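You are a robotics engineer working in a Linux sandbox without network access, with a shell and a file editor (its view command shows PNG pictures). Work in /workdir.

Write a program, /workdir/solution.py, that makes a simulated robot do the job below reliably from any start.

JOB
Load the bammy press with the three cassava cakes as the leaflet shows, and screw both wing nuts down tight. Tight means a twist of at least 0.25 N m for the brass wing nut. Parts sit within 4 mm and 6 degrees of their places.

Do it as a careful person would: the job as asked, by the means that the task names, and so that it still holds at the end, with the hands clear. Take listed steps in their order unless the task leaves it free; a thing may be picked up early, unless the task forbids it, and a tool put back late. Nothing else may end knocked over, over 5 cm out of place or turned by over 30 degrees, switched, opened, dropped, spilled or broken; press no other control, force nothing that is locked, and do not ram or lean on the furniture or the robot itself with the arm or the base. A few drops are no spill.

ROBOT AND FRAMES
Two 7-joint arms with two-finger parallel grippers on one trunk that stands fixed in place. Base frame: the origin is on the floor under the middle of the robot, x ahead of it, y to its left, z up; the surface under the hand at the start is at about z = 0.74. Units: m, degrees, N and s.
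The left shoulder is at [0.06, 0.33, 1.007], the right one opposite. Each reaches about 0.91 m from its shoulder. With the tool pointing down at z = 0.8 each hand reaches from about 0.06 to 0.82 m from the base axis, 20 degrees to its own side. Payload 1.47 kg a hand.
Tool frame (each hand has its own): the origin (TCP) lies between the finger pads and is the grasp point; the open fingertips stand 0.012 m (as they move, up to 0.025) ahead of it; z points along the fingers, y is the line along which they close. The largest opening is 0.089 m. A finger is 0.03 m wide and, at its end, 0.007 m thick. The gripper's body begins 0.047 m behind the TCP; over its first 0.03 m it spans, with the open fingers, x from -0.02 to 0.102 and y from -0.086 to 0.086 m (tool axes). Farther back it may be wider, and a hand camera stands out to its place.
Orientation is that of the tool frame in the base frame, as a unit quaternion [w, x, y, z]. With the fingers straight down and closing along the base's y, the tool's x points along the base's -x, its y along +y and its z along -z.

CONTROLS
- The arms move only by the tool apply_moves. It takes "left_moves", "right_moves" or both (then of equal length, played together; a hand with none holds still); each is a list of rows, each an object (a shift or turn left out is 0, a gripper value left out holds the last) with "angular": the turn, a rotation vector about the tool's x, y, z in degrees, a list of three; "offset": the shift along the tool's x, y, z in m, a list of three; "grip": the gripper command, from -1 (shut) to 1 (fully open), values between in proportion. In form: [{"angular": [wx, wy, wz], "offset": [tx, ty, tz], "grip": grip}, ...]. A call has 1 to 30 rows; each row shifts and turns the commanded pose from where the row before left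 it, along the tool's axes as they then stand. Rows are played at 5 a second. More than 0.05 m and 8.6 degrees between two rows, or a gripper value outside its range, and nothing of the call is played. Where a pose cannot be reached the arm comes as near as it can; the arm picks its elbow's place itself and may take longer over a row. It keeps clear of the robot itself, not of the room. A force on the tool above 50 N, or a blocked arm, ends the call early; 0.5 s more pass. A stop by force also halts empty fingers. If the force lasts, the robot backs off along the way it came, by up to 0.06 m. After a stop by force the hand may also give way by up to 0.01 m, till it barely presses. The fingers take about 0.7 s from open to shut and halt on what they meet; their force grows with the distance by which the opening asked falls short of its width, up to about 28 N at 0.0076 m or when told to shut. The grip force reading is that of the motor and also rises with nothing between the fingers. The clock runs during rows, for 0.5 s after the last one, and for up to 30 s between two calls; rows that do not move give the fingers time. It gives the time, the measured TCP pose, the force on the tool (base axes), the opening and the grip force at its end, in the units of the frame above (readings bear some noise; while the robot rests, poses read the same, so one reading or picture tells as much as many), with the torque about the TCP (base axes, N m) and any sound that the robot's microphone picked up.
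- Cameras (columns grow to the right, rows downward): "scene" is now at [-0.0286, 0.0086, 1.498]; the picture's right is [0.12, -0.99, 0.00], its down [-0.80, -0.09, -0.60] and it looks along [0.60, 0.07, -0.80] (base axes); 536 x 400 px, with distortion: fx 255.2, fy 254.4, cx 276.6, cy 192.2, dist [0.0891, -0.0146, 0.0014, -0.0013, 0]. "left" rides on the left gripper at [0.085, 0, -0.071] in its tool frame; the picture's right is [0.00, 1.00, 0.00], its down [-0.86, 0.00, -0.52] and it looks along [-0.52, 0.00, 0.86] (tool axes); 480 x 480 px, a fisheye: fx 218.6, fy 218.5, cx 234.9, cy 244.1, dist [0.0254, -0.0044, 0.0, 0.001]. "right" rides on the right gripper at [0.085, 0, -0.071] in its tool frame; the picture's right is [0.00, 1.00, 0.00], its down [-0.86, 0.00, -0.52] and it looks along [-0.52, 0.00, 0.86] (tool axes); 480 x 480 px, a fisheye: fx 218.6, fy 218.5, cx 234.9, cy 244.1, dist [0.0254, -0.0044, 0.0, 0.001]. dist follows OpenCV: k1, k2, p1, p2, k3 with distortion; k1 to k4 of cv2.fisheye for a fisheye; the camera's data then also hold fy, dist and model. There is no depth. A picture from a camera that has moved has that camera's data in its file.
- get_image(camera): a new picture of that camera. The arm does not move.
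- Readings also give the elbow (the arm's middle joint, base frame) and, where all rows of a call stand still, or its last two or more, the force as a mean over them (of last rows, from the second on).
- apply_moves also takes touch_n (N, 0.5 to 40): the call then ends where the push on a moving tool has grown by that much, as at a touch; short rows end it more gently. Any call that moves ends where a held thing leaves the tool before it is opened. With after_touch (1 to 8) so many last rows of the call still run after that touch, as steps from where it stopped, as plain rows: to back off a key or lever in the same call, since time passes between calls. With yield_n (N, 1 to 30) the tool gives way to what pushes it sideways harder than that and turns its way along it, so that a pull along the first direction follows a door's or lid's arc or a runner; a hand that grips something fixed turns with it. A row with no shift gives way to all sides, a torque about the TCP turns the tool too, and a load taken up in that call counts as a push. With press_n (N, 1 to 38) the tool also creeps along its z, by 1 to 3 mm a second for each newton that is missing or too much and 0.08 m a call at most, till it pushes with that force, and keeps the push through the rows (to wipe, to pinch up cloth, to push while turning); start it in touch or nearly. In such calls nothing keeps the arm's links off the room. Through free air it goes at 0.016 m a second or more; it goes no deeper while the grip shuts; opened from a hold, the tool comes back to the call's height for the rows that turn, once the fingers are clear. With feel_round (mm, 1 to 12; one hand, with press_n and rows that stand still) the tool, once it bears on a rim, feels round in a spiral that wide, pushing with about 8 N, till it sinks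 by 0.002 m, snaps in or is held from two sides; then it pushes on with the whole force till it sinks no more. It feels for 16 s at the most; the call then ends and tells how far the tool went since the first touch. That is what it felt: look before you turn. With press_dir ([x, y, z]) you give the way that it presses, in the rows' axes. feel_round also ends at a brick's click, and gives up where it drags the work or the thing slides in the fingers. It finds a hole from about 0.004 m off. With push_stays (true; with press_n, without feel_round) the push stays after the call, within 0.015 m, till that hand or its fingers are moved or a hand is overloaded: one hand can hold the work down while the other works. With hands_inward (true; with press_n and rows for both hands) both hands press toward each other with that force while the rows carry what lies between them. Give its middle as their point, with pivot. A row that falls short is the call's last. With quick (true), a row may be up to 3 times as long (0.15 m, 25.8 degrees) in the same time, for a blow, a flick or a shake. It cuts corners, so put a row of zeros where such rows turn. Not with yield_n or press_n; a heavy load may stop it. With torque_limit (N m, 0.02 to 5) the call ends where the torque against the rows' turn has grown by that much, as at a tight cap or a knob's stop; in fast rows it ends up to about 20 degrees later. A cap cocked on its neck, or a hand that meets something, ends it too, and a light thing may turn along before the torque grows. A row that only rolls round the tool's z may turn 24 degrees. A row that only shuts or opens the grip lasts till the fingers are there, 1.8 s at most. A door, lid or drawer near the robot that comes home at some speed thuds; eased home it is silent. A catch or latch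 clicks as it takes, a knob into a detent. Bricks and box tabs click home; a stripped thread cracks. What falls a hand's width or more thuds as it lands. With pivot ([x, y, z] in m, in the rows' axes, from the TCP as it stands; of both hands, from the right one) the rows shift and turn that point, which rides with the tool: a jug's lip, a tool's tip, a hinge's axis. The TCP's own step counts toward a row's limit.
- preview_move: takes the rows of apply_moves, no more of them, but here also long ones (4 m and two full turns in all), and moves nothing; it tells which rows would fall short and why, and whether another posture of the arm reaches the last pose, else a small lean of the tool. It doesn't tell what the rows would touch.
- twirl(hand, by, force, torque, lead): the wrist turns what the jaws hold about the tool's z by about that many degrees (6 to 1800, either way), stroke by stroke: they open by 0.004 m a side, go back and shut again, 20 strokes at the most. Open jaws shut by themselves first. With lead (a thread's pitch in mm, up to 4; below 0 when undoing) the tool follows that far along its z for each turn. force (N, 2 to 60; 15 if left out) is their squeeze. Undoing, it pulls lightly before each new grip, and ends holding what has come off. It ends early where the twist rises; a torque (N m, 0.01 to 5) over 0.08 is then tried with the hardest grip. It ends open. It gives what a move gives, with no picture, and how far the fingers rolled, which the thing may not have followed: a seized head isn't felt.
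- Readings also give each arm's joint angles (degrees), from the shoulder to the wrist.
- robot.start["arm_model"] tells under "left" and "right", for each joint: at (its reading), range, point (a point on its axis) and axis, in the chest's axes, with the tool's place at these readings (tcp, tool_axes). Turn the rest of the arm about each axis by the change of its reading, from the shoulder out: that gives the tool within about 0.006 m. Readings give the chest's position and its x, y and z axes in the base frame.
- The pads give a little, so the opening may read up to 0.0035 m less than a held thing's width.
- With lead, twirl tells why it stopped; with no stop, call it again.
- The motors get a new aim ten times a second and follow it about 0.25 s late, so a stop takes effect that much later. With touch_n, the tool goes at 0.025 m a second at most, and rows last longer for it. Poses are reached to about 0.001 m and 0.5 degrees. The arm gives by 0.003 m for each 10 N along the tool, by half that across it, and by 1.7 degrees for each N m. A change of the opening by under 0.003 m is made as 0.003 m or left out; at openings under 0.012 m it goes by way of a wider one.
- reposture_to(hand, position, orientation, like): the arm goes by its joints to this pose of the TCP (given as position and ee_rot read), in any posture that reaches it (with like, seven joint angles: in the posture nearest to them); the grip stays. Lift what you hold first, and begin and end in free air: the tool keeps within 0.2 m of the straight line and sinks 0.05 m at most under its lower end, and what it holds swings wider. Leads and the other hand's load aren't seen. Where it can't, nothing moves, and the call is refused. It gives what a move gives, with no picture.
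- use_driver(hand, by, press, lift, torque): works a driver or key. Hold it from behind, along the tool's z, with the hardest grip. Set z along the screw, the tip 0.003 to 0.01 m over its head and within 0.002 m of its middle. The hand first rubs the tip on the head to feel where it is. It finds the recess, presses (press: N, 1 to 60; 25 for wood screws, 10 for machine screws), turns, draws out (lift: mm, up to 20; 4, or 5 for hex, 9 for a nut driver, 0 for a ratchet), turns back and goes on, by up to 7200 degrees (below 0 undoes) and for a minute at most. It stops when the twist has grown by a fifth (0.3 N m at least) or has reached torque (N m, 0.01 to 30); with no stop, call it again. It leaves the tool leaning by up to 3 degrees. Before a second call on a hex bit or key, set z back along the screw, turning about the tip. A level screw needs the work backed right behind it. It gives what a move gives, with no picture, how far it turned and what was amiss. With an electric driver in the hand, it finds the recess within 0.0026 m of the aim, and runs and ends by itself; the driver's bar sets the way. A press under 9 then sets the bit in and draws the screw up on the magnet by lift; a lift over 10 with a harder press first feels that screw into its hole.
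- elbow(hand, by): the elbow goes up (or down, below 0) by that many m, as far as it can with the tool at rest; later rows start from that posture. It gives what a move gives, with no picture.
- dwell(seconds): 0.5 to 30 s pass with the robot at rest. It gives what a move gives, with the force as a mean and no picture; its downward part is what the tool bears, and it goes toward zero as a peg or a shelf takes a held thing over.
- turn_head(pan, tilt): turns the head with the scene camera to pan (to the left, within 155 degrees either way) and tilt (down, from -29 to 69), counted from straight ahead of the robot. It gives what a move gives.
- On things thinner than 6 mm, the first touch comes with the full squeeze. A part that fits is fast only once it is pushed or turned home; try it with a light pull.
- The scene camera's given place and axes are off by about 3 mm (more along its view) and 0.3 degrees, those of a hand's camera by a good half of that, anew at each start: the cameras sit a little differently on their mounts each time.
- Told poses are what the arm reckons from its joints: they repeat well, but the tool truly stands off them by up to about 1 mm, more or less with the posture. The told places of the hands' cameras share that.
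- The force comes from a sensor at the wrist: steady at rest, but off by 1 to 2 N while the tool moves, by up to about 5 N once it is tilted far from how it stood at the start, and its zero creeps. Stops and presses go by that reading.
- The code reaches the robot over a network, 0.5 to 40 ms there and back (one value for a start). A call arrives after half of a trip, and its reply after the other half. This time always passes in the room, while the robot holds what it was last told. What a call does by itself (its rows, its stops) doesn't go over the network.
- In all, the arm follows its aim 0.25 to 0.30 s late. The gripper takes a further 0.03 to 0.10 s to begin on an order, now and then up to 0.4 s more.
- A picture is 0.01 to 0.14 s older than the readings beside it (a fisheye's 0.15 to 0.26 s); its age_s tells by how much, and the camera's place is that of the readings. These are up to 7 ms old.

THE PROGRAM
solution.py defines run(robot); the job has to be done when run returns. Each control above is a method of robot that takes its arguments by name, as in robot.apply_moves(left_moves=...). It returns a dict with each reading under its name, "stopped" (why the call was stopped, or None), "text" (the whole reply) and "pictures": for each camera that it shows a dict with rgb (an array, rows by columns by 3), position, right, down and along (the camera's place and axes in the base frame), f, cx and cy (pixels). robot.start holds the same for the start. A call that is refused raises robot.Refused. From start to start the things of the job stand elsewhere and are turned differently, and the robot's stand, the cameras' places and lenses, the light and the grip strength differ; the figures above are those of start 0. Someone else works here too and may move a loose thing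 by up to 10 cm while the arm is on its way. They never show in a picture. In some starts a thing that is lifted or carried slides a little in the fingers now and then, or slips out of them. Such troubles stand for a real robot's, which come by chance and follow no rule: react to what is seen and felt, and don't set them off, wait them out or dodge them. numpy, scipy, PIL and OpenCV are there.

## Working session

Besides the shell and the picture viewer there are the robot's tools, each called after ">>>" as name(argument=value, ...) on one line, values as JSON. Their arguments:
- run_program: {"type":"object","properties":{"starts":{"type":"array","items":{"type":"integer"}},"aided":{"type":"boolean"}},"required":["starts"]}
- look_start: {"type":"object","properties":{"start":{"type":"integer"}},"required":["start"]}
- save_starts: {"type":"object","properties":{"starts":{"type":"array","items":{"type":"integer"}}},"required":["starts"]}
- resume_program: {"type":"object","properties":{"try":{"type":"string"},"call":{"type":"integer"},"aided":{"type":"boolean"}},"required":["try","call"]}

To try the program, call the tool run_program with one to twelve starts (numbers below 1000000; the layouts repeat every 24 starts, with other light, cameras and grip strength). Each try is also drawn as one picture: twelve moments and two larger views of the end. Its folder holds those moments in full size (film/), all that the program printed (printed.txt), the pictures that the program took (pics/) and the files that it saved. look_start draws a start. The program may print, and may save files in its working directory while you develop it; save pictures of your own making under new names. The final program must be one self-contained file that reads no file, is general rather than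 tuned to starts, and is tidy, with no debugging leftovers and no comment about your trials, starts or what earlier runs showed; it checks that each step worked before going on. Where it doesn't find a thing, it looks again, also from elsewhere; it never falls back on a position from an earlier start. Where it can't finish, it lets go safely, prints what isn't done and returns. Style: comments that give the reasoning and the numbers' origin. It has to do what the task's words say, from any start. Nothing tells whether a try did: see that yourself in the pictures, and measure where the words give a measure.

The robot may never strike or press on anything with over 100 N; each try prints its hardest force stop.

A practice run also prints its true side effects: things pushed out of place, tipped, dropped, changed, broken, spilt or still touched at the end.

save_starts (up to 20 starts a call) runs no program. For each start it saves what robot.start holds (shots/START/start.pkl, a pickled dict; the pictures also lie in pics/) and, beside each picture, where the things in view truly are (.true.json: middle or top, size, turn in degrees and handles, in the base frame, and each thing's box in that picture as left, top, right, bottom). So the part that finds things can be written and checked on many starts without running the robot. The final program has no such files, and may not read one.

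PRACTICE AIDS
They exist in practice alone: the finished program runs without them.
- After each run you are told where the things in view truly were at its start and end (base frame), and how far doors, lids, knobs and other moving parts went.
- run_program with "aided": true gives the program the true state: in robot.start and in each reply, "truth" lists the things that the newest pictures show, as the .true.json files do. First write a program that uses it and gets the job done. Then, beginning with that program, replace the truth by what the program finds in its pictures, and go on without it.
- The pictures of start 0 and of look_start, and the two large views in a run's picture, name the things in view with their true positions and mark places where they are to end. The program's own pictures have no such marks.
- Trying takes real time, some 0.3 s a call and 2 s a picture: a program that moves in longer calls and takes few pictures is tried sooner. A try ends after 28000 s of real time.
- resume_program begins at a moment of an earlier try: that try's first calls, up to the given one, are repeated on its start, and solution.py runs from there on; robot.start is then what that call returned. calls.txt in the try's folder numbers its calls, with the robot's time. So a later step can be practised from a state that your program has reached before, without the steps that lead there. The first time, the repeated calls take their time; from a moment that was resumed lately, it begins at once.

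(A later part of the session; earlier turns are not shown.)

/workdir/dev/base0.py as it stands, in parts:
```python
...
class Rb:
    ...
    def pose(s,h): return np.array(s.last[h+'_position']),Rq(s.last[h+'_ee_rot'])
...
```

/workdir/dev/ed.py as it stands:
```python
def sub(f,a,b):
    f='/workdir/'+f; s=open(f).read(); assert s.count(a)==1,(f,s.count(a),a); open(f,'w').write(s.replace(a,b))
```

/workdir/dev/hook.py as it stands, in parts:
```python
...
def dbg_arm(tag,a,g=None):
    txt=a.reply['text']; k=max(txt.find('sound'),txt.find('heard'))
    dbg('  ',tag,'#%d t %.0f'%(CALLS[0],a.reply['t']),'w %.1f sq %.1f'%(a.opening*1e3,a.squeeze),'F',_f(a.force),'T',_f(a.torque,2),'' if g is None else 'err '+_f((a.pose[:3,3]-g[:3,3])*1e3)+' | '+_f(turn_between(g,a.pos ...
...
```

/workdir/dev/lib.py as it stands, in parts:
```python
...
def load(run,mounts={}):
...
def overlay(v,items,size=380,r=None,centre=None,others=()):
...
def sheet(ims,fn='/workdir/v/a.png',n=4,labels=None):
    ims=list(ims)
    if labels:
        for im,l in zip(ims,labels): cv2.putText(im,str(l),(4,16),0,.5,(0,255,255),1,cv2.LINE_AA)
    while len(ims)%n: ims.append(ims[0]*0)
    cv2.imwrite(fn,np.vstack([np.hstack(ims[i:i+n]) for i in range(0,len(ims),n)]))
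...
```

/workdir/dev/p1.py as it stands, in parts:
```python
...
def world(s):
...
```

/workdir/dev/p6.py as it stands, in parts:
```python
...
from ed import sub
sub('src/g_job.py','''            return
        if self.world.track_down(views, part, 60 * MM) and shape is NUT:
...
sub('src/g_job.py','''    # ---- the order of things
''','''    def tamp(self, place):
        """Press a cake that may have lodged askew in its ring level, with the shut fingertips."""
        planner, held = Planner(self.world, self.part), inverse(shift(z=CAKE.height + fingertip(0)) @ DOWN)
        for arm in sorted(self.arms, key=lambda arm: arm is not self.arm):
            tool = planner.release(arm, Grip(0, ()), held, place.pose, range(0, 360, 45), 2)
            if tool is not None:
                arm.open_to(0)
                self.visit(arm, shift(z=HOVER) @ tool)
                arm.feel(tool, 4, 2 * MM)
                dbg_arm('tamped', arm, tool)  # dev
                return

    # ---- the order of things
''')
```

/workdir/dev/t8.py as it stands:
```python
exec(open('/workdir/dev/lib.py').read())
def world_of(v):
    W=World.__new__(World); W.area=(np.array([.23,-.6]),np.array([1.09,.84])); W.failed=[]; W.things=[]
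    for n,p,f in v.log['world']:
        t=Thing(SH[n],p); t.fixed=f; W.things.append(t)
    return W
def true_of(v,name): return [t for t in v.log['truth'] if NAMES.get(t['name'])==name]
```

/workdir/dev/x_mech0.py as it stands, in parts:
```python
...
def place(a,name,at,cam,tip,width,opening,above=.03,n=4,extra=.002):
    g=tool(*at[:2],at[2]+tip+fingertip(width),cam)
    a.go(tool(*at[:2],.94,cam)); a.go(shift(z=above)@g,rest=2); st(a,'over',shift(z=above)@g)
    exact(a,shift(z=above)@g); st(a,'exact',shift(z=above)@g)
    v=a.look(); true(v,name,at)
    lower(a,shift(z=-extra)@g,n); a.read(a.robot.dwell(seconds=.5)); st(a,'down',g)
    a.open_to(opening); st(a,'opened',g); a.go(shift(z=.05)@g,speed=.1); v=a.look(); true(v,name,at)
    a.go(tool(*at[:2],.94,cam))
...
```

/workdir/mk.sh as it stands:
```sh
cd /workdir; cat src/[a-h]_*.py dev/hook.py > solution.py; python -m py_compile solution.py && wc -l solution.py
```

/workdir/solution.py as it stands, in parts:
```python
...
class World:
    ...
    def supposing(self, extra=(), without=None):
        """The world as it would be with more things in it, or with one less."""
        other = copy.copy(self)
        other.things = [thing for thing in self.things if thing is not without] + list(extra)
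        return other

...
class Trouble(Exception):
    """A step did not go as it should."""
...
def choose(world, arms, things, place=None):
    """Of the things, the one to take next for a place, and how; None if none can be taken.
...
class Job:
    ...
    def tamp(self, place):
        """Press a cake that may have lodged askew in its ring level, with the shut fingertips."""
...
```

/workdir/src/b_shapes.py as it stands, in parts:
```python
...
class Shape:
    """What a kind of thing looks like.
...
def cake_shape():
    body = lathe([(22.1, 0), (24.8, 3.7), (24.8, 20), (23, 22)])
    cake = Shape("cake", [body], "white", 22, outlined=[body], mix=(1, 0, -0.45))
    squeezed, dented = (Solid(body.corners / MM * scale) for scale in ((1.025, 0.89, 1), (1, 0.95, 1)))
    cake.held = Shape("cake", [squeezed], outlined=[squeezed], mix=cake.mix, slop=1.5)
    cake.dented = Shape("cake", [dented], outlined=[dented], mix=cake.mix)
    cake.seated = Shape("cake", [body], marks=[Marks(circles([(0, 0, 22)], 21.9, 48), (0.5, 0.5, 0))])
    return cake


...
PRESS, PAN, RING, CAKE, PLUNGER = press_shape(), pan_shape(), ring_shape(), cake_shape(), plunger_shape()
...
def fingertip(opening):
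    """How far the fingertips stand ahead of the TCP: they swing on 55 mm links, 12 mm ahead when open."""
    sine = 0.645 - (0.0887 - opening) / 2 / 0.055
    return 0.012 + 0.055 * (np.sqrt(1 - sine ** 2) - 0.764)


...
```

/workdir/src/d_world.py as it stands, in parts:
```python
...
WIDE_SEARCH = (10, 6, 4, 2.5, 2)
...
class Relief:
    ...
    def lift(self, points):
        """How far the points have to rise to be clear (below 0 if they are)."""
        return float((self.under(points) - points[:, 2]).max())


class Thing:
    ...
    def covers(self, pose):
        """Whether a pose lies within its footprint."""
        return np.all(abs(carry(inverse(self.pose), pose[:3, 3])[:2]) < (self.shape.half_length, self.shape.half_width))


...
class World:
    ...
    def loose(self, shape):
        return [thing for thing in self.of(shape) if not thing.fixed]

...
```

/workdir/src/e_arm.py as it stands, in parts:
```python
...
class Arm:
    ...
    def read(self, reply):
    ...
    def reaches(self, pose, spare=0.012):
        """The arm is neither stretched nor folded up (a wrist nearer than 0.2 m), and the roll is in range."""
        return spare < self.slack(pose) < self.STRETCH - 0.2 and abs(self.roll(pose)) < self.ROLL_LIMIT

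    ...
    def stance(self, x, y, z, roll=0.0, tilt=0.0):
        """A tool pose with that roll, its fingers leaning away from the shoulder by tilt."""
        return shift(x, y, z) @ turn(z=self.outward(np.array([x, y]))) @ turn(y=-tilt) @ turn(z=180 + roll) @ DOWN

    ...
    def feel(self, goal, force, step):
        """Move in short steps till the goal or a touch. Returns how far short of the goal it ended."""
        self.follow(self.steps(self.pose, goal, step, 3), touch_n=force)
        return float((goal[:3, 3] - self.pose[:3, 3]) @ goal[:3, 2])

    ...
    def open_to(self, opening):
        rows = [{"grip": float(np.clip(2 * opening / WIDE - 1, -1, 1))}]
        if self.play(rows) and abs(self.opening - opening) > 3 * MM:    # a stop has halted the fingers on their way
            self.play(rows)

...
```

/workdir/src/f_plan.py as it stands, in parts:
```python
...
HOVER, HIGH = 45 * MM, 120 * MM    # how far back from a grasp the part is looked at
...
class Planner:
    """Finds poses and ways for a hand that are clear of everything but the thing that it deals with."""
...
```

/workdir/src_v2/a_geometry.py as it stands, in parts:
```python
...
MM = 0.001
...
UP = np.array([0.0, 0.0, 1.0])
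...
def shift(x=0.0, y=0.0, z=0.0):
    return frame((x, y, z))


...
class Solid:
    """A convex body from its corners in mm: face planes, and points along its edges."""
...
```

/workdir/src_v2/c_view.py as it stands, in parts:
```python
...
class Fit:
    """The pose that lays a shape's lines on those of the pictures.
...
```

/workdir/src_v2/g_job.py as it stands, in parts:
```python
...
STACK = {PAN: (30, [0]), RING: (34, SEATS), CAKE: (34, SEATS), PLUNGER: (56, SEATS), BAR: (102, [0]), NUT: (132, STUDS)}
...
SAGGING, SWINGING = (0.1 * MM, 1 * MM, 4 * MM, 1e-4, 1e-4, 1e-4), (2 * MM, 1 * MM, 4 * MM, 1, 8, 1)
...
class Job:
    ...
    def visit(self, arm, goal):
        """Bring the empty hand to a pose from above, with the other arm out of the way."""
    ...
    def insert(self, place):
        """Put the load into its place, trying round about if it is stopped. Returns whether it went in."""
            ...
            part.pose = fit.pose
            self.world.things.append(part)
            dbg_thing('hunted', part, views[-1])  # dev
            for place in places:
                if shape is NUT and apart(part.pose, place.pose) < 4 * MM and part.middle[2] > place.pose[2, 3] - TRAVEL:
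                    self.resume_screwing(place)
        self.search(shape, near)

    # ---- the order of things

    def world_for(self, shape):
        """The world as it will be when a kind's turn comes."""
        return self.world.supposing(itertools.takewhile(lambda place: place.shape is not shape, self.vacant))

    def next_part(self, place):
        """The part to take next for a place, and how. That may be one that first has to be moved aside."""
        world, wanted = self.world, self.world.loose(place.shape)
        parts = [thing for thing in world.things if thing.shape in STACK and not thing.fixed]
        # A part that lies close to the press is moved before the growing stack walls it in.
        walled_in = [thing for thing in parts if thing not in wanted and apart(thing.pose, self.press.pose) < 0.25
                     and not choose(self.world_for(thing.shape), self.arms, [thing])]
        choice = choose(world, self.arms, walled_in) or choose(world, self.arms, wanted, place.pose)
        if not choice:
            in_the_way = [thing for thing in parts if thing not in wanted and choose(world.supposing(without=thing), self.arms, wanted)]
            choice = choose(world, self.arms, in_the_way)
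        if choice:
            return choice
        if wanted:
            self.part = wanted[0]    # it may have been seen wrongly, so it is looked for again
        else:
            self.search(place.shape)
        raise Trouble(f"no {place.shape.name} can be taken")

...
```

```bash
cd /workdir; cut -c1-190 runs/032_start160/debug.txt | grep -v "^      pic\|closing" | head -75
```

```text
   seated? 0.27 off [ 3.14 -1.17  0.  ] 0.0 free 0.68 [9.64 1.37 9.68] lean 23.4
   seated? 0.32 off [ 2.71 -2.91 -0.  ] 0.0 free 0.49 [ 7.64 -3.06 -7.59] lean 11.1
   seated? 0.26 off [ 6.16 -2.97  0.  ] -0.0 free 0.53 [11.7  -8.5  -0.54] lean 8.1
   tamped #16 t 398 w 0.0 sq 22.4 F 0.2 -0.1 0.2 T 0.03 0.02 0.00 err 0.2 0.8 22.1 | -0.4 -0.0 0.2 stopped in row 14 (left hand): the force on the to 
   seated? 0.37 off [ 1.59 -1.76  0.  ] -0.0 free 0.61 [ 6.55 -5.8   9.01] lean 18.4
   hunted cake ('0.51', array([579.11, 296.2 , 807.6 ]), 'lean 32')
   hunted cake 584.9 296.1 817.0 yaw 90.2 lean 32 | err -4.1 -2.9 21.0 yaw -3 tilt 39
== cake [0.58 0.3  0.81] left  lean 4 cost 1.2 413.4
      odd cake level 0.40 odd 0.49 74 deg
   measured 0.40 cake 587.4 300.6 785.0 yaw 179.1 lean 0 | err -1.6 1.6 -11.0 yaw -3 tilt 39
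!! TROUBLE the cake lies otherwise than was thought
== cake [ 0.74 -0.21  0.74] right square lean 0 cost 0.5 373.2
   measured 0.86 cake 744.9 -207.4 751.0 yaw -0.2 lean 0 | err 0.9 1.6 0.0 yaw -28 tilt 0
   measured 0.91 cake 745.0 -207.4 751.0 yaw 1.1 lean 0 | err 1.0 1.6 0.0 yaw -28 tilt 0
   down #52 t 457 w 65.5 sq 0.0 F -0.3 0.3 0.2 T -0.04 -0.05 0.00 err -0.1 -0.1 0.1 | -0.1 0.1 -0.1  
   shut #55 t 460 w 43.9 sq 3.4 F -0.2 0.2 2.2 T -0.01 -0.09 0.00 err 0.1 -0.3 1.1 | -0.1 0.1 -0.1  
   held 0.77 seen-thought -0.0 1.0 -0.1 | -0.0 -0.0 -0.0 | true-thought -0.0 3.8 0.3 tilt 0 w 43.9 sq 2.4
   set down #61 t 473 w 43.9 sq 2.8 F -0.2 -0.4 0.7 T 0.00 -0.03 0.00 err 0.3 0.6 -0.3 | 0.1 -0.1 -0.2 stopped in row 12 (right hand): the force on the t 
== cake [0.47 0.22 0.74] left square lean 0 cost 0.0 442.8
   measured 0.78 cake 469.9 215.2 751.0 yaw 165.3 lean 0 | err -0.1 0.2 0.0 yaw -13 tilt 0
   measured 0.81 cake 470.3 215.5 751.0 yaw 165.2 lean 0 | err 0.3 0.5 0.0 yaw -13 tilt 0
   down #75 t 494 w 66.0 sq 0.0 F -0.4 -0.1 0.0 T 0.03 -0.07 0.00 err 0.1 0.5 -0.8 | 0.1 0.3 0.3  
   shut #78 t 497 w 44.4 sq 1.9 F -0.2 -0.4 1.7 T 0.07 -0.05 0.00 err 0.5 0.3 0.0 | 0.1 0.3 0.3  
   held 0.64 seen-thought -0.0 0.4 -0.1 | -0.0 -0.0 -0.0 | true-thought 0.0 0.5 0.3 tilt 0 w 44.4 sq 2.5
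   held 0.66 seen-thought -0.0 0.1 -0.5 | 0.0 -0.0 0.0 | true-thought -1.1 -0.0 0.4 tilt 0 w 44.4 sq 2.7
   align 0.82 114 [-0.22  0.1 ]
   over #85 t 505 w 44.4 sq 2.1 F -0.3 -0.4 -0.7 T 0.07 -0.04 0.00 err 0.4 -0.0 0.6 | 0.0 -0.0 -0.0  
   lowered #86 t 506 w 44.4 sq 2.6 F -0.2 -0.1 -0.7 T 0.03 -0.03 0.00 err -0.2 -0.2 1.9 | 0.0 -0.0 -0.0  
   align 0.84 200 [0.33 0.17]
   seated? 0.29 off [-5.66 -0.95  0.  ] 0.0 free 0.28 [-4.04 -1.25  0.26] lean 2.9
!! TROUBLE the cake is not seen to sit in its place
   seated? 0.21 off [ 4.45 -0.07 -0.  ] -0.0 free 0.41 [ 0.37 -3.87 11.82] lean 5.8
   seated? 0.31 off [ 2.94 -3.38  0.  ] -0.0 free 0.57 [ 7.61 -2.75 -7.7 ] lean 11.1
   seated? 0.21 off [ 6.54 -3.52 -0.  ] -0.0 free 0.47 [ 10.56 -10.02  -3.44] lean 15.9
   tamped #106 t 535 w 0.0 sq 21.6 F -1.0 0.0 1.1 T 0.01 -0.06 0.00 err -0.4 0.1 16.6 | 0.2 0.1 -0.2 stopped in row 17 (left hand): the force on the to 
   seated? 0.23 off [ 2.7 -1.8  0. ] 0.0 free 0.32 [-0.49  0.57  9.49] lean 1.5
   hunted cake ('0.62', array([592.37, 291.97, 804.79]), 'lean 34')
   hunted cake 587.6 295.9 813.9 yaw -126.6 lean 34 | err -1.4 -1.1 6.9 yaw 48 tilt 0
== cake [0.59 0.29 0.8 ] left  lean 3 cost 1.8 550.7
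      odd cake level 0.57 odd 0.72 24 deg
   measured 0.72 cake 590.5 296.3 811.4 yaw 22.3 lean 24 | err 1.5 -0.7 4.4 yaw 48 tilt 0
      odd cake level 0.60 odd 0.66 22 deg
   measured 0.60 cake 588.8 297.7 807.0 yaw 22.4 lean 0 | err -0.2 0.7 0.0 yaw 48 tilt 0
!! TROUBLE the cake lies otherwise than was thought
== cake [ 0.66 -0.29  0.74] right square lean 0 cost 0.0 480.5
   measured 0.84 cake 662.3 -284.4 751.0 yaw -0.4 lean 0 | err 1.3 1.6 0.0 yaw -60 tilt 0
   measured 0.91 cake 662.3 -284.6 751.0 yaw -1.3 lean 0 | err 1.3 1.4 0.0 yaw -60 tilt 0
   down #148 t 606 w 65.5 sq 0.0 F -0.2 0.4 0.0 T -0.05 -0.05 0.00 err -0.1 -0.2 0.6 | -0.0 -0.0 -0.0  
   shut #151 t 610 w 43.9 sq 3.2 F 0.4 0.5 2.4 T -0.02 -0.05 -0.01 err 0.3 -0.4 1.4 | 0.4 -0.3 -0.0  
   held 0.80 seen-thought -0.0 1.0 0.2 | -0.0 -0.0 -0.0 | true-thought -0.3 3.3 -0.0 tilt 0 w 43.9 sq 2.8
   set down #156 t 622 w 43.9 sq 2.3 F -0.2 0.2 0.5 T -0.02 -0.04 0.00 err 0.6 0.3 -0.7 | -0.1 0.0 -0.0 stopped in row 10 (right hand): the force on the t 
== cake [0.47 0.19 0.74] left square lean 0 cost 0.0 592.5
   measured 0.80 cake 469.6 189.2 751.0 yaw -59.8 lean 0 | err -1.4 0.2 0.0 yaw -60 tilt 0
   measured 0.83 cake 470.9 189.4 751.0 yaw -59.7 lean 0 | err -0.1 0.4 0.0 yaw -60 tilt 0
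   down #170 t 644 w 66.0 sq 0.1 F -0.2 -0.1 0.1 T 0.03 -0.04 0.01 err 0.0 0.2 0.4 | -0.4 -0.1 0.0  
   shut #173 t 647 w 44.4 sq 2.9 F 0.0 -0.4 1.8 T 0.06 -0.05 0.00 err 0.4 0.1 1.0 | -0.4 -0.1 0.0  
   held 0.62 seen-thought -0.0 0.0 0.3 | -0.0 -0.0 -0.0 | true-thought -0.2 0.7 -0.5 tilt 0 w 44.4 sq 2.7
   set down #178 t 654 w 44.4 sq 2.3 F 0.0 -0.2 -0.2 T 0.06 0.00 0.00 err 0.3 0.3 -1.2 | 0.1 0.0 -0.1 stopped in row 12 (left hand): the force on the to 
== cake [0.47 0.19 0.74] left square lean 0 cost 0.0 656.5
   measured 0.80 cake 469.4 190.4 751.0 yaw -60.3 lean 0 | err -0.6 0.4 0.0 yaw -60 tilt 0
   measured 0.79 cake 470.4 190.7 751.0 yaw -60.4 lean 0 | err 0.4 0.7 0.0 yaw -60 tilt 0
   down #191 t 672 w 66.0 sq 0.0 F 0.2 0.0 0.2 T 0.02 0.02 0.01 err -0.2 -0.2 0.0 | -0.1 0.2 0.2  
   shut #194 t 675 w 44.4 sq 2.7 F 0.1 -0.2 1.4 T 0.04 -0.01 0.00 err -0.2 -0.2 0.4 | -0.1 0.2 0.2  
   held 0.67 seen-thought -0.0 0.1 0.0 | 0.0 -0.0 -0.0 | true-thought -0.4 0.9 0.2 tilt 0 w 44.4 sq 2.8
   set down #199 t 682 w 44.4 sq 2.7 F 0.2 -0.1 -0.1 T 0.03 0.03 0.00 err 0.1 -0.7 -0.7 | 0.1 0.3 -0.1 stopped in row 12 (left hand): the force on the to 
== cake [0.47 0.19 0.74] left square lean 0 cost 0.0 683.9
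   measured 0.80 cake 468.9 189.3 751.0 yaw -60.1 lean 0 | err -1.1 0.3 0.0 yaw -60 tilt 0
   measured 0.85 cake 469.8 189.8 751.0 yaw -60.4 lean 0 | err -0.2 0.8 0.0 yaw -60 tilt 0
   down #212 t 699 w 66.0 sq 0.1 F 0.2 0.2 0.6 T -0.02 0.02 0.00 err -0.3 0.4 -0.5 | 0.3 0.3 -0.3  
   shut #215 t 702 w 44.4 sq 2.7 F 0.5 0.2 2.6 T -0.04 0.01 -0.01 err -0.4 0.3 0.3 | 0.3 0.3 -0.3  
   held 0.66 seen-thought -0.0 0.2 -0.4 | -0.0 -0.0 -0.0 | true-thought -0.2 0.3 -0.5 tilt 0 w 43.9 sq 2.8
   set down #220 t 709 w 43.9 sq 2.4 F -0.1 0.0 0.3 T 0.01 -0.02 0.00 err 0.2 0.9 0.3 | 0.2 -0.2 0.2 stopped in row 12 (left hand): the force on the to 
== cake [0.47 0.19 0.74] left square lean 0 cost 0.0 710.8
   measured 0.78 cake 469.6 191.3 751.0 yaw -150.3 lean 0 | err 0.6 1.3 0.0 yaw -60 tilt 0
   measured 0.81 cake 469.6 191.2 751.0 yaw -150.4 lean 0 | err 0.6 1.2 0.0 yaw -60 tilt 0
```

```bash
cd /workdir; cat > dev/p7.py <<'EOF'
import sys; sys.path.insert(0,'dev')
from ed import sub
s=open('src/g_job.py').read(); a=s.index('    def tamp('); b=s.index('    # ---- the order of things')
s=s[:a]+'''    def tamp(self, place):
        """Press a cake that may have lodged askew in its ring down, till it falls level by itself.

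        At an opening of 20 mm the fingertips reach its high edge, wherever that is, and just go 9 mm into the ring.
        """
        planner, opening = Planner(self.world, self.part), 20
        tips = place.pose[:3, 3] + UP * (RING.height - 9 * MM + fingertip(opening * MM))
        for arm, roll in itertools.product(sorted(self.arms, key=lambda arm: arm is not self.arm), range(-135, 136, 45)):
            tool = arm.stance(*tips, roll)
            if arm.reaches(shift(z=HOVER) @ tool) and planner.lift(arm, tool, opening, 2) < MM:
                arm.open_to(opening * MM)
                self.visit(arm, shift(z=HOVER) @ tool)
                arm.feel(tool, 5, 2 * MM)
                dbg_arm('tamped', arm, tool)  # dev
                return

'''+s[b:]
open('src/g_job.py','w').write(s)
sub('src/g_job.py','''        world, wanted = self.world, self.world.loose(place.shape)
        parts = [thing for thing in world.things if thing.shape in STACK and not thing.fixed]
''','''        world = self.world
        parts = [thing for thing in world.things if thing.shape in STACK and not thing.fixed]
        # Nothing more goes onto the press while something lies loose on it.
        wanted = [thing for thing in parts if self.press.covers(thing.pose)] or world.loose(place.shape)
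''')
EOF
python dev/p7.py; grep -h -A2 "shut #.* w 4[1-4]" runs/029_*/debug.txt | grep -h "held" | awk '{print $2}' | sort -n | awk '{a[NR]=$1} END{print "old held scores n",NR,"p10",a[int(NR*.1)+1],"med",a[int(NR/2)]}'
cat > dev/t21.py <<'EOF'
exec(open('/workdir/dev/t8.py').read())
V=[v for v in load('032_start160') if v.log.get('held',[''])[0]=='cake']; print(len(V),[v.log['hand'][0] for v in V])
body=CAKE.solids[0]
for a in (1,1.025,1.05):
    for b in (.85,.87,.89,.91,.93):
        s=Solid(body.corners/MM*(a,b,1)); S=Shape('cake',[s],outlined=[s],mix=CAKE.mix,slop=1.5); out=[]
        for v in V:
            axes=np.array([np.cross(v.tool[:3,1],UP),v.tool[:3,1],UP]).T
            f=Fit([v],S,v.tool@v.log['held'][1],SAGGING,WIDE_SEARCH,axes=axes,slop=2); out.append(f.score)
        print(a,b,np.round(out,2),'%.2f'%np.mean(out))
sheet([overlay(v,[(CAKE.held,v.tool@v.log['held'][1])]) for v in V[:4]])
EOF
python dev/t21.py
```

```text
old held scores n 44 p10 0.60 med 0.76
11 ['r', 'l', 'l', 'r', 'l', 'l', 'l', 'l', 'l', 'l', 'l']
1 0.85 [0.85 0.85 0.67 0.94 0.85 0.85 0.85 0.87 0.83 0.81 0.81] 0.83
1 0.87 [0.8  0.73 0.66 0.86 0.77 0.81 0.73 0.65 0.75 0.65 0.67] 0.74
1 0.89 [0.8  0.64 0.62 0.8  0.63 0.67 0.65 0.68 0.62 0.58 0.6 ] 0.66
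1 0.91 [0.7  0.62 0.65 0.73 0.65 0.71 0.67 0.65 0.67 0.67 0.65] 0.67
1 0.93 [0.73 0.63 0.73 0.71 0.68 0.73 0.73 0.64 0.67 0.7  0.7 ] 0.70
1.025 0.85 [0.9  0.83 0.69 0.92 0.87 0.9  0.85 0.85 0.83 0.77 0.83] 0.84
1.025 0.87 [0.83 0.69 0.63 0.83 0.77 0.75 0.69 0.71 0.69 0.65 0.65] 0.72
1.025 0.89 [0.77 0.64 0.66 0.8  0.62 0.67 0.66 0.66 0.6  0.66 0.6 ] 0.67
1.025 0.91 [0.71 0.7  0.69 0.74 0.65 0.67 0.67 0.67 0.65 0.64 0.67] 0.68
1.025 0.93 [0.74 0.67 0.64 0.67 0.67 0.67 0.7  0.64 0.69 0.6  0.68] 0.67
1.05 0.85 [0.8  0.69 0.65 0.8  0.88 0.85 0.77 0.79 0.83 0.67 0.71] 0.77
1.05 0.87 [0.75 0.6  0.58 0.69 0.69 0.69 0.63 0.65 0.67 0.54 0.62] 0.65
1.05 0.89 [0.58 0.56 0.48 0.7  0.56 0.63 0.56 0.65 0.58 0.58 0.5 ] 0.58
1.05 0.91 [0.62 0.55 0.5  0.48 0.54 0.6  0.52 0.46 0.56 0.52 0.46] 0.53
1.05 0.93 [0.64 0.49 0.49 0.59 0.51 0.48 0.5  0.48 0.48 0.48 0.48] 0.51
```

View /workdir/v/a.png

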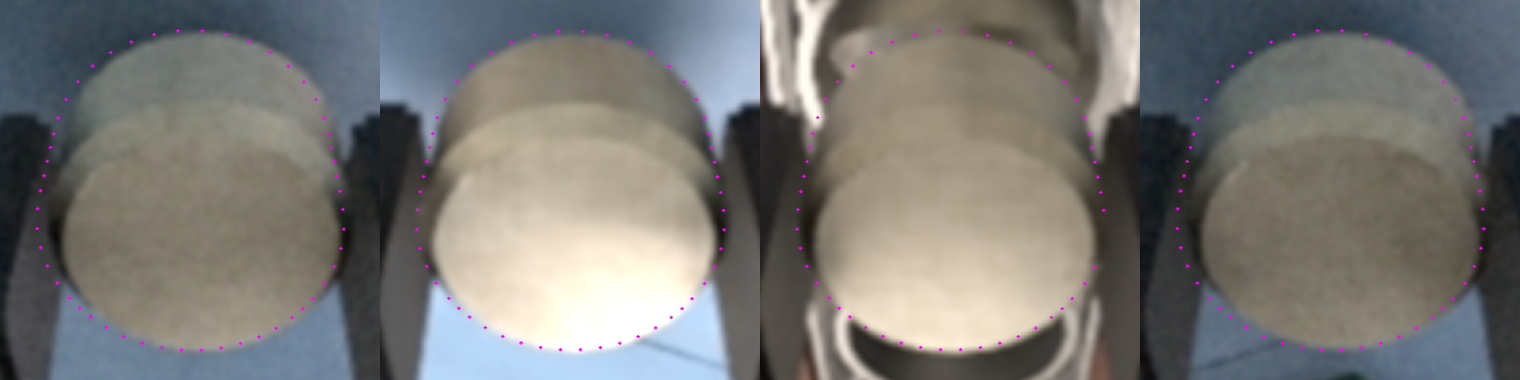

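```bash
cd /workdir; sed -i 's/for a in (1,1.025,1.05):/for a in (1,1.015,1.03):/; s/for b in (.85,.87,.89,.91,.93):/for b in (.81,.83,.84,.85):/' dev/t21.py; python dev/t21.py
```

```text
11 ['r', 'l', 'l', 'r', 'l', 'l', 'l', 'l', 'l', 'l', 'l']
1 0.81 [0.73 0.87 0.71 0.71 0.79 0.83 0.83 0.85 0.79 0.83 0.85] 0.80
1 0.83 [0.79 0.88 0.77 0.83 0.85 0.85 0.9  0.87 0.83 0.87 0.87] 0.84
1 0.84 [0.81 0.87 0.69 0.9  0.81 0.9  0.87 0.88 0.85 0.85 0.83] 0.84
1 0.85 [0.85 0.85 0.67 0.94 0.85 0.85 0.85 0.87 0.83 0.81 0.81] 0.83
1.015 0.81 [0.83 0.87 0.77 0.73 0.88 0.85 0.88 0.88 0.81 0.88 0.85] 0.84
1.015 0.83 [0.88 0.88 0.79 0.87 0.88 0.88 0.87 0.88 0.87 0.87 0.87] 0.87
1.015 0.84 [0.88 0.87 0.73 0.92 0.87 0.92 0.88 0.88 0.83 0.83 0.85] 0.86
1.015 0.85 [0.88 0.85 0.67 0.92 0.87 0.87 0.87 0.85 0.81 0.77 0.83] 0.83
1.03 0.81 [0.85 0.88 0.79 0.79 0.9  0.87 0.88 0.9  0.83 0.9  0.87] 0.86
1.03 0.83 [0.88 0.88 0.77 0.88 0.92 0.88 0.88 0.88 0.87 0.87 0.87] 0.87
1.03 0.84 [0.92 0.85 0.77 0.96 0.87 0.9  0.87 0.87 0.81 0.85 0.87] 0.87
1.03 0.85 [0.9  0.83 0.69 0.92 0.87 0.9  0.85 0.83 0.83 0.79 0.83] 0.84
```

```bash
cd /workdir; sed -i 's/(1.025, 0.89, 1)/(1.02, 0.84, 1)/' src/b_shapes.py; cat > dev/rs.sh <<'EOF'
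cd /workdir; sh mk.sh; python dev/mkresume.py 029_start160 50 part >> solution.py; cat >> solution.py <<'EOG'
_fill=Job.fill
def fill(self,place):
    if place.shape is not CAKE or sum(p.shape is CAKE for p in self.vacant)<2: raise Trouble('enough')
    _fill(self,place)
Job.fill=fill
EOG
python -m py_compile solution.py
EOF
sh dev/rs.sh
```

```text
1792 solution.py
```

>>> resume_program(try="029_start160", call=258, aided=true)

```text
start 160: the program ran to its end; ended at 496 s after 77 calls; force stops 0; side effects: none; picture: runs/033_start160/film.png
truly, at the start (base frame, m): drip pan middle [0.492, 0.52, 0.749], turned 15.0 degrees; pierced ring middle [0.727, 0.558, 0.759], turned -152.0 degrees; cassava cake middle [0.686, -0.084, 0.751], turned -110.0 degrees; wooden plunger middle [0.442, 0.081, 0.763], turned -86.0 degrees; pierced ring middle [0.502, 0.685, 0.759], turned -68.0 degrees; cassava cake middle [0.744, -0.209, 0.751], turned -28.0 degrees; wooden plunger middle [0.781, -0.045, 0.763], turned 82.0 degrees; pierced ring middle [0.441, 0.266, 0.759], turned -123.0 degrees; cassava cake middle [0.661, -0.286, 0.751], turned -60.0 degrees; wooden plunger middle [0.696, -0.003, 0.763], turned 178.0 degrees; press bar middle [0.767, 0.217, 0.751], turned -96.0 degrees; brass wing nut middle [0.691, 0.437, 0.752], turned -154.0 degrees; brass wing nut middle [0.394, -0.068, 0.752], turned 44.0 degrees; cassava board middle [0.538, -0.115, 0.746], turned -90.0 degrees
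truly, at the end (base frame, m): drip pan middle [0.589, 0.221, 0.779], turned -90.0 degrees; pierced ring middle [0.589, 0.146, 0.793], turned -16.0 degrees; cassava cake middle [0.589, 0.298, 0.785], turned -4.0 degrees; wooden plunger middle [0.442, 0.081, 0.763], turned -86.0 degrees; pierced ring middle [0.589, 0.298, 0.793], turned -129.0 degrees; cassava cake middle [0.588, 0.221, 0.785], turned 33.0 degrees; wooden plunger middle [0.781, -0.045, 0.763], turned 82.0 degrees; pierced ring middle [0.59, 0.221, 0.793], turned -124.0 degrees; cassava cake middle [0.661, -0.286, 0.751], turned -60.0 degrees; wooden plunger middle [0.696, -0.003, 0.763], turned 178.0 degrees; press bar middle [0.767, 0.217, 0.751], turned -96.0 degrees; brass wing nut middle [0.691, 0.437, 0.752], turned -154.0 degrees; brass wing nut middle [0.394, -0.068, 0.752], turned 44.0 degrees
Not finished, as enough. Still to be put in: cake, plunger, plunger, plunger, bar, nut, nut.
real time 94 pictures 12
```

```bash
cd /workdir; cut -c1-170 runs/033_start160/debug.txt | grep -v "^      pic\|closing" | head -40
```

```text
   seated? 0.30 off [ 3.02 -1.11  0.  ] 0.0 free 0.68 [9.69 1.98 9.66] lean 23.4
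   seated? 0.32 off [ 2.72 -2.65  0.  ] -0.0 free 0.63 [ 9.57 -5.58 -5.81] lean 17.0
   seated? 0.22 off [ 6.63 -3.38 -0.  ] -0.0 free 0.50 [ 10.17 -11.44  -2.72] lean 20.9
   tamped #16 t 404 w 19.6 sq 0.1 F -0.1 -0.2 0.1 T 0.04 -0.02 0.00 err -0.7 0.2 -0.6 | -0.1 0.2 -0.1  
   seated? 0.74 off [ 2.07 -0.37  0.  ] -0.0 free 0.81 [ 0.37 -0.74  1.68] lean 5.7
   seated cake 589.7 299.6 785.0 yaw 89.8 lean 0 | err 0.7 1.6 0.0 yaw -4 tilt 0
== cake [ 0.74 -0.21  0.74] right square lean 0 cost 0.5 373.2
   measured 0.86 cake 744.7 -207.3 751.0 yaw -0.6 lean 0 | err 0.7 1.7 0.0 yaw -28 tilt 0
   measured 0.92 cake 745.0 -207.6 751.0 yaw -0.2 lean 0 | err 1.0 1.4 0.0 yaw -28 tilt 0
   down #38 t 435 w 65.5 sq 0.1 F -0.3 0.2 0.2 T -0.02 -0.06 0.00 err 0.0 0.5 -0.5 | 0.2 -0.2 -0.0  
   shut #41 t 439 w 43.9 sq 2.5 F -1.2 -0.2 3.3 T 0.01 -0.08 0.00 err 0.4 0.5 0.0 | 0.2 -0.2 -0.0  
   held 0.85 seen-thought -0.0 1.2 0.3 | -0.0 -0.0 0.0 | true-thought 0.3 3.4 0.1 tilt 0 w 43.9 sq 2.7
   set down #46 t 454 w 43.9 sq 3.2 F -0.5 0.1 0.4 T -0.02 -0.08 0.00 err 1.1 -0.7 1.0 | -0.1 0.1 -0.2 stopped in row 22 (right hand): the force on the t 
== cake [0.47 0.16 0.74] left square lean 0 cost 0.0 420.2
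   measured 0.84 cake 469.5 163.0 751.0 yaw -59.9 lean 0 | err -1.5 0.0 0.0 yaw -23 tilt 0
   measured 0.82 cake 470.9 163.6 751.0 yaw -59.8 lean 0 | err -0.1 0.6 0.0 yaw -23 tilt 0
   down #60 t 476 w 66.0 sq 0.1 F -0.3 -0.1 0.2 T 0.03 -0.04 0.00 err -0.4 -0.3 -1.1 | -0.1 -0.3 0.0  
   shut #63 t 480 w 43.9 sq 2.2 F -0.3 -0.1 0.9 T 0.03 -0.05 0.00 err -0.2 -0.4 -0.7 | 0.4 -0.1 0.0  
   held 0.90 seen-thought -0.0 -0.0 -0.2 | 0.0 -0.0 0.0 | true-thought -0.4 -0.2 0.0 tilt 0 w 43.9 sq 2.0
   held 0.65 seen-thought 0.0 1.0 0.1 | -0.0 -0.0 0.0 | true-thought -0.5 -0.1 0.7 tilt 1 w 43.9 sq 2.6
   align 0.89 162 [ 0.07 -0.17]
   over #70 t 487 w 43.9 sq 2.5 F -0.3 -0.1 -0.7 T 0.03 -0.04 0.01 err 0.7 0.1 -0.0 | 0.1 -0.1 0.1  
   lowered #71 t 488 w 43.9 sq 2.3 F 0.0 -0.2 -0.5 T 0.04 0.00 0.00 err -0.2 -0.2 2.5 | 0.1 -0.1 -0.3  
   align 0.97 202 [0.09 0.19]
   seated? 0.74 off [-1.05  0.25  0.  ] -0.0 free 0.73 [ 1.06 -0.09  2.38] lean 3.3
   seated cake 589.2 220.1 785.0 yaw 89.8 lean 0 | err 1.2 -0.9 0.0 yaw 33 tilt 0
```

```bash
cd /workdir; cat dev/final.py; python dev/final.py; head -40 solution.py; grep -n "dbg\|# dev\|truth\|open(" solution.py; awk 'length>135' solution.py | head; python -m pyflakes solution.py 2>&1 | head
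```

```text
"""Build the clean solution.py from src/."""
import glob, re, subprocess, sys
parts = []
for name in sorted(glob.glob('/workdir/src/[a-g]_*.py')):
    lines = []
    for line in open(name).read().split('\n'):
        if line.rstrip().endswith('# dev'):
            continue
        line = re.sub(r'^(\s*)#\+', r'\1', line)
        lines.append(line.rstrip())
    parts.append('\n'.join(lines).strip('\n'))
text = open('/workdir/dev/header.txt').read() + '\n' + '\n\n\n'.join(parts) + '\n'
open('/workdir/solution.py', 'w').write(text)
compile(text, 'solution.py', 'exec')
assert 'dbg' not in text and '# dev' not in text and 'truth' not in text and 'open(' not in text
print(len(text.split('\n')), 'lines')
1726 lines
"""Load the bammy press as its leaflet shows, and screw both wing nuts down tight.

The leaflet's order is: drip pan, three rings, a cake into each ring, a plunger on each cake,
the bar over both studs, and a wing nut on each stud.

The hand cameras do all the seeing. Each thing is found by its colour and then measured by laying
the edges of a small solid model on the pictures. One arm works at a time: it looks at a part again
just before it takes it, sees how the part sits in the fingers, lowers it by feel and looks whether
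it is in its place. A part that one arm cannot take straight to its place is first set down where
either arm can. Whenever a check fails, the part is looked for afresh and the step is done again.
"""

import collections
import copy
import dataclasses
import functools
import itertools

import cv2
import numpy as np
from scipy.spatial import ConvexHull
from scipy.spatial.transform import Rotation

MM = 0.001
TABLE = 0.74
UP = np.array([0.0, 0.0, 1.0])


# ---------------------------------------------------------------- frames
# A pose is a 4 x 4 matrix; angles are in degrees unless named otherwise.

def frame(position=(0, 0, 0), axes=np.eye(3)):
    pose = np.eye(4)
    pose[:3, :3], pose[:3, 3] = axes, position
    return pose


def shift(x=0.0, y=0.0, z=0.0):
    return frame((x, y, z))

            in_the_way = [thing for thing in parts if thing not in wanted and choose(world.supposing(without=thing), self.arms, wanted)]
python3.13: No module named pyflakes
```

```bash
cd /workdir; python - <<'EOF'
import sys; sys.path.insert(0,'dev')
from ed import sub
sub('src/g_job.py','''            in_the_way = [thing for thing in parts if thing not in wanted and choose(world.supposing(without=thing), self.arms, wanted)]
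''','''            in_the_way = [thing for thing in parts if thing not in wanted
                          and choose(world.supposing(without=thing), self.arms, wanted)]
''')
EOF
python dev/final.py; cp solution.py dev/clean_v2.py
```

```text
1727 lines
```

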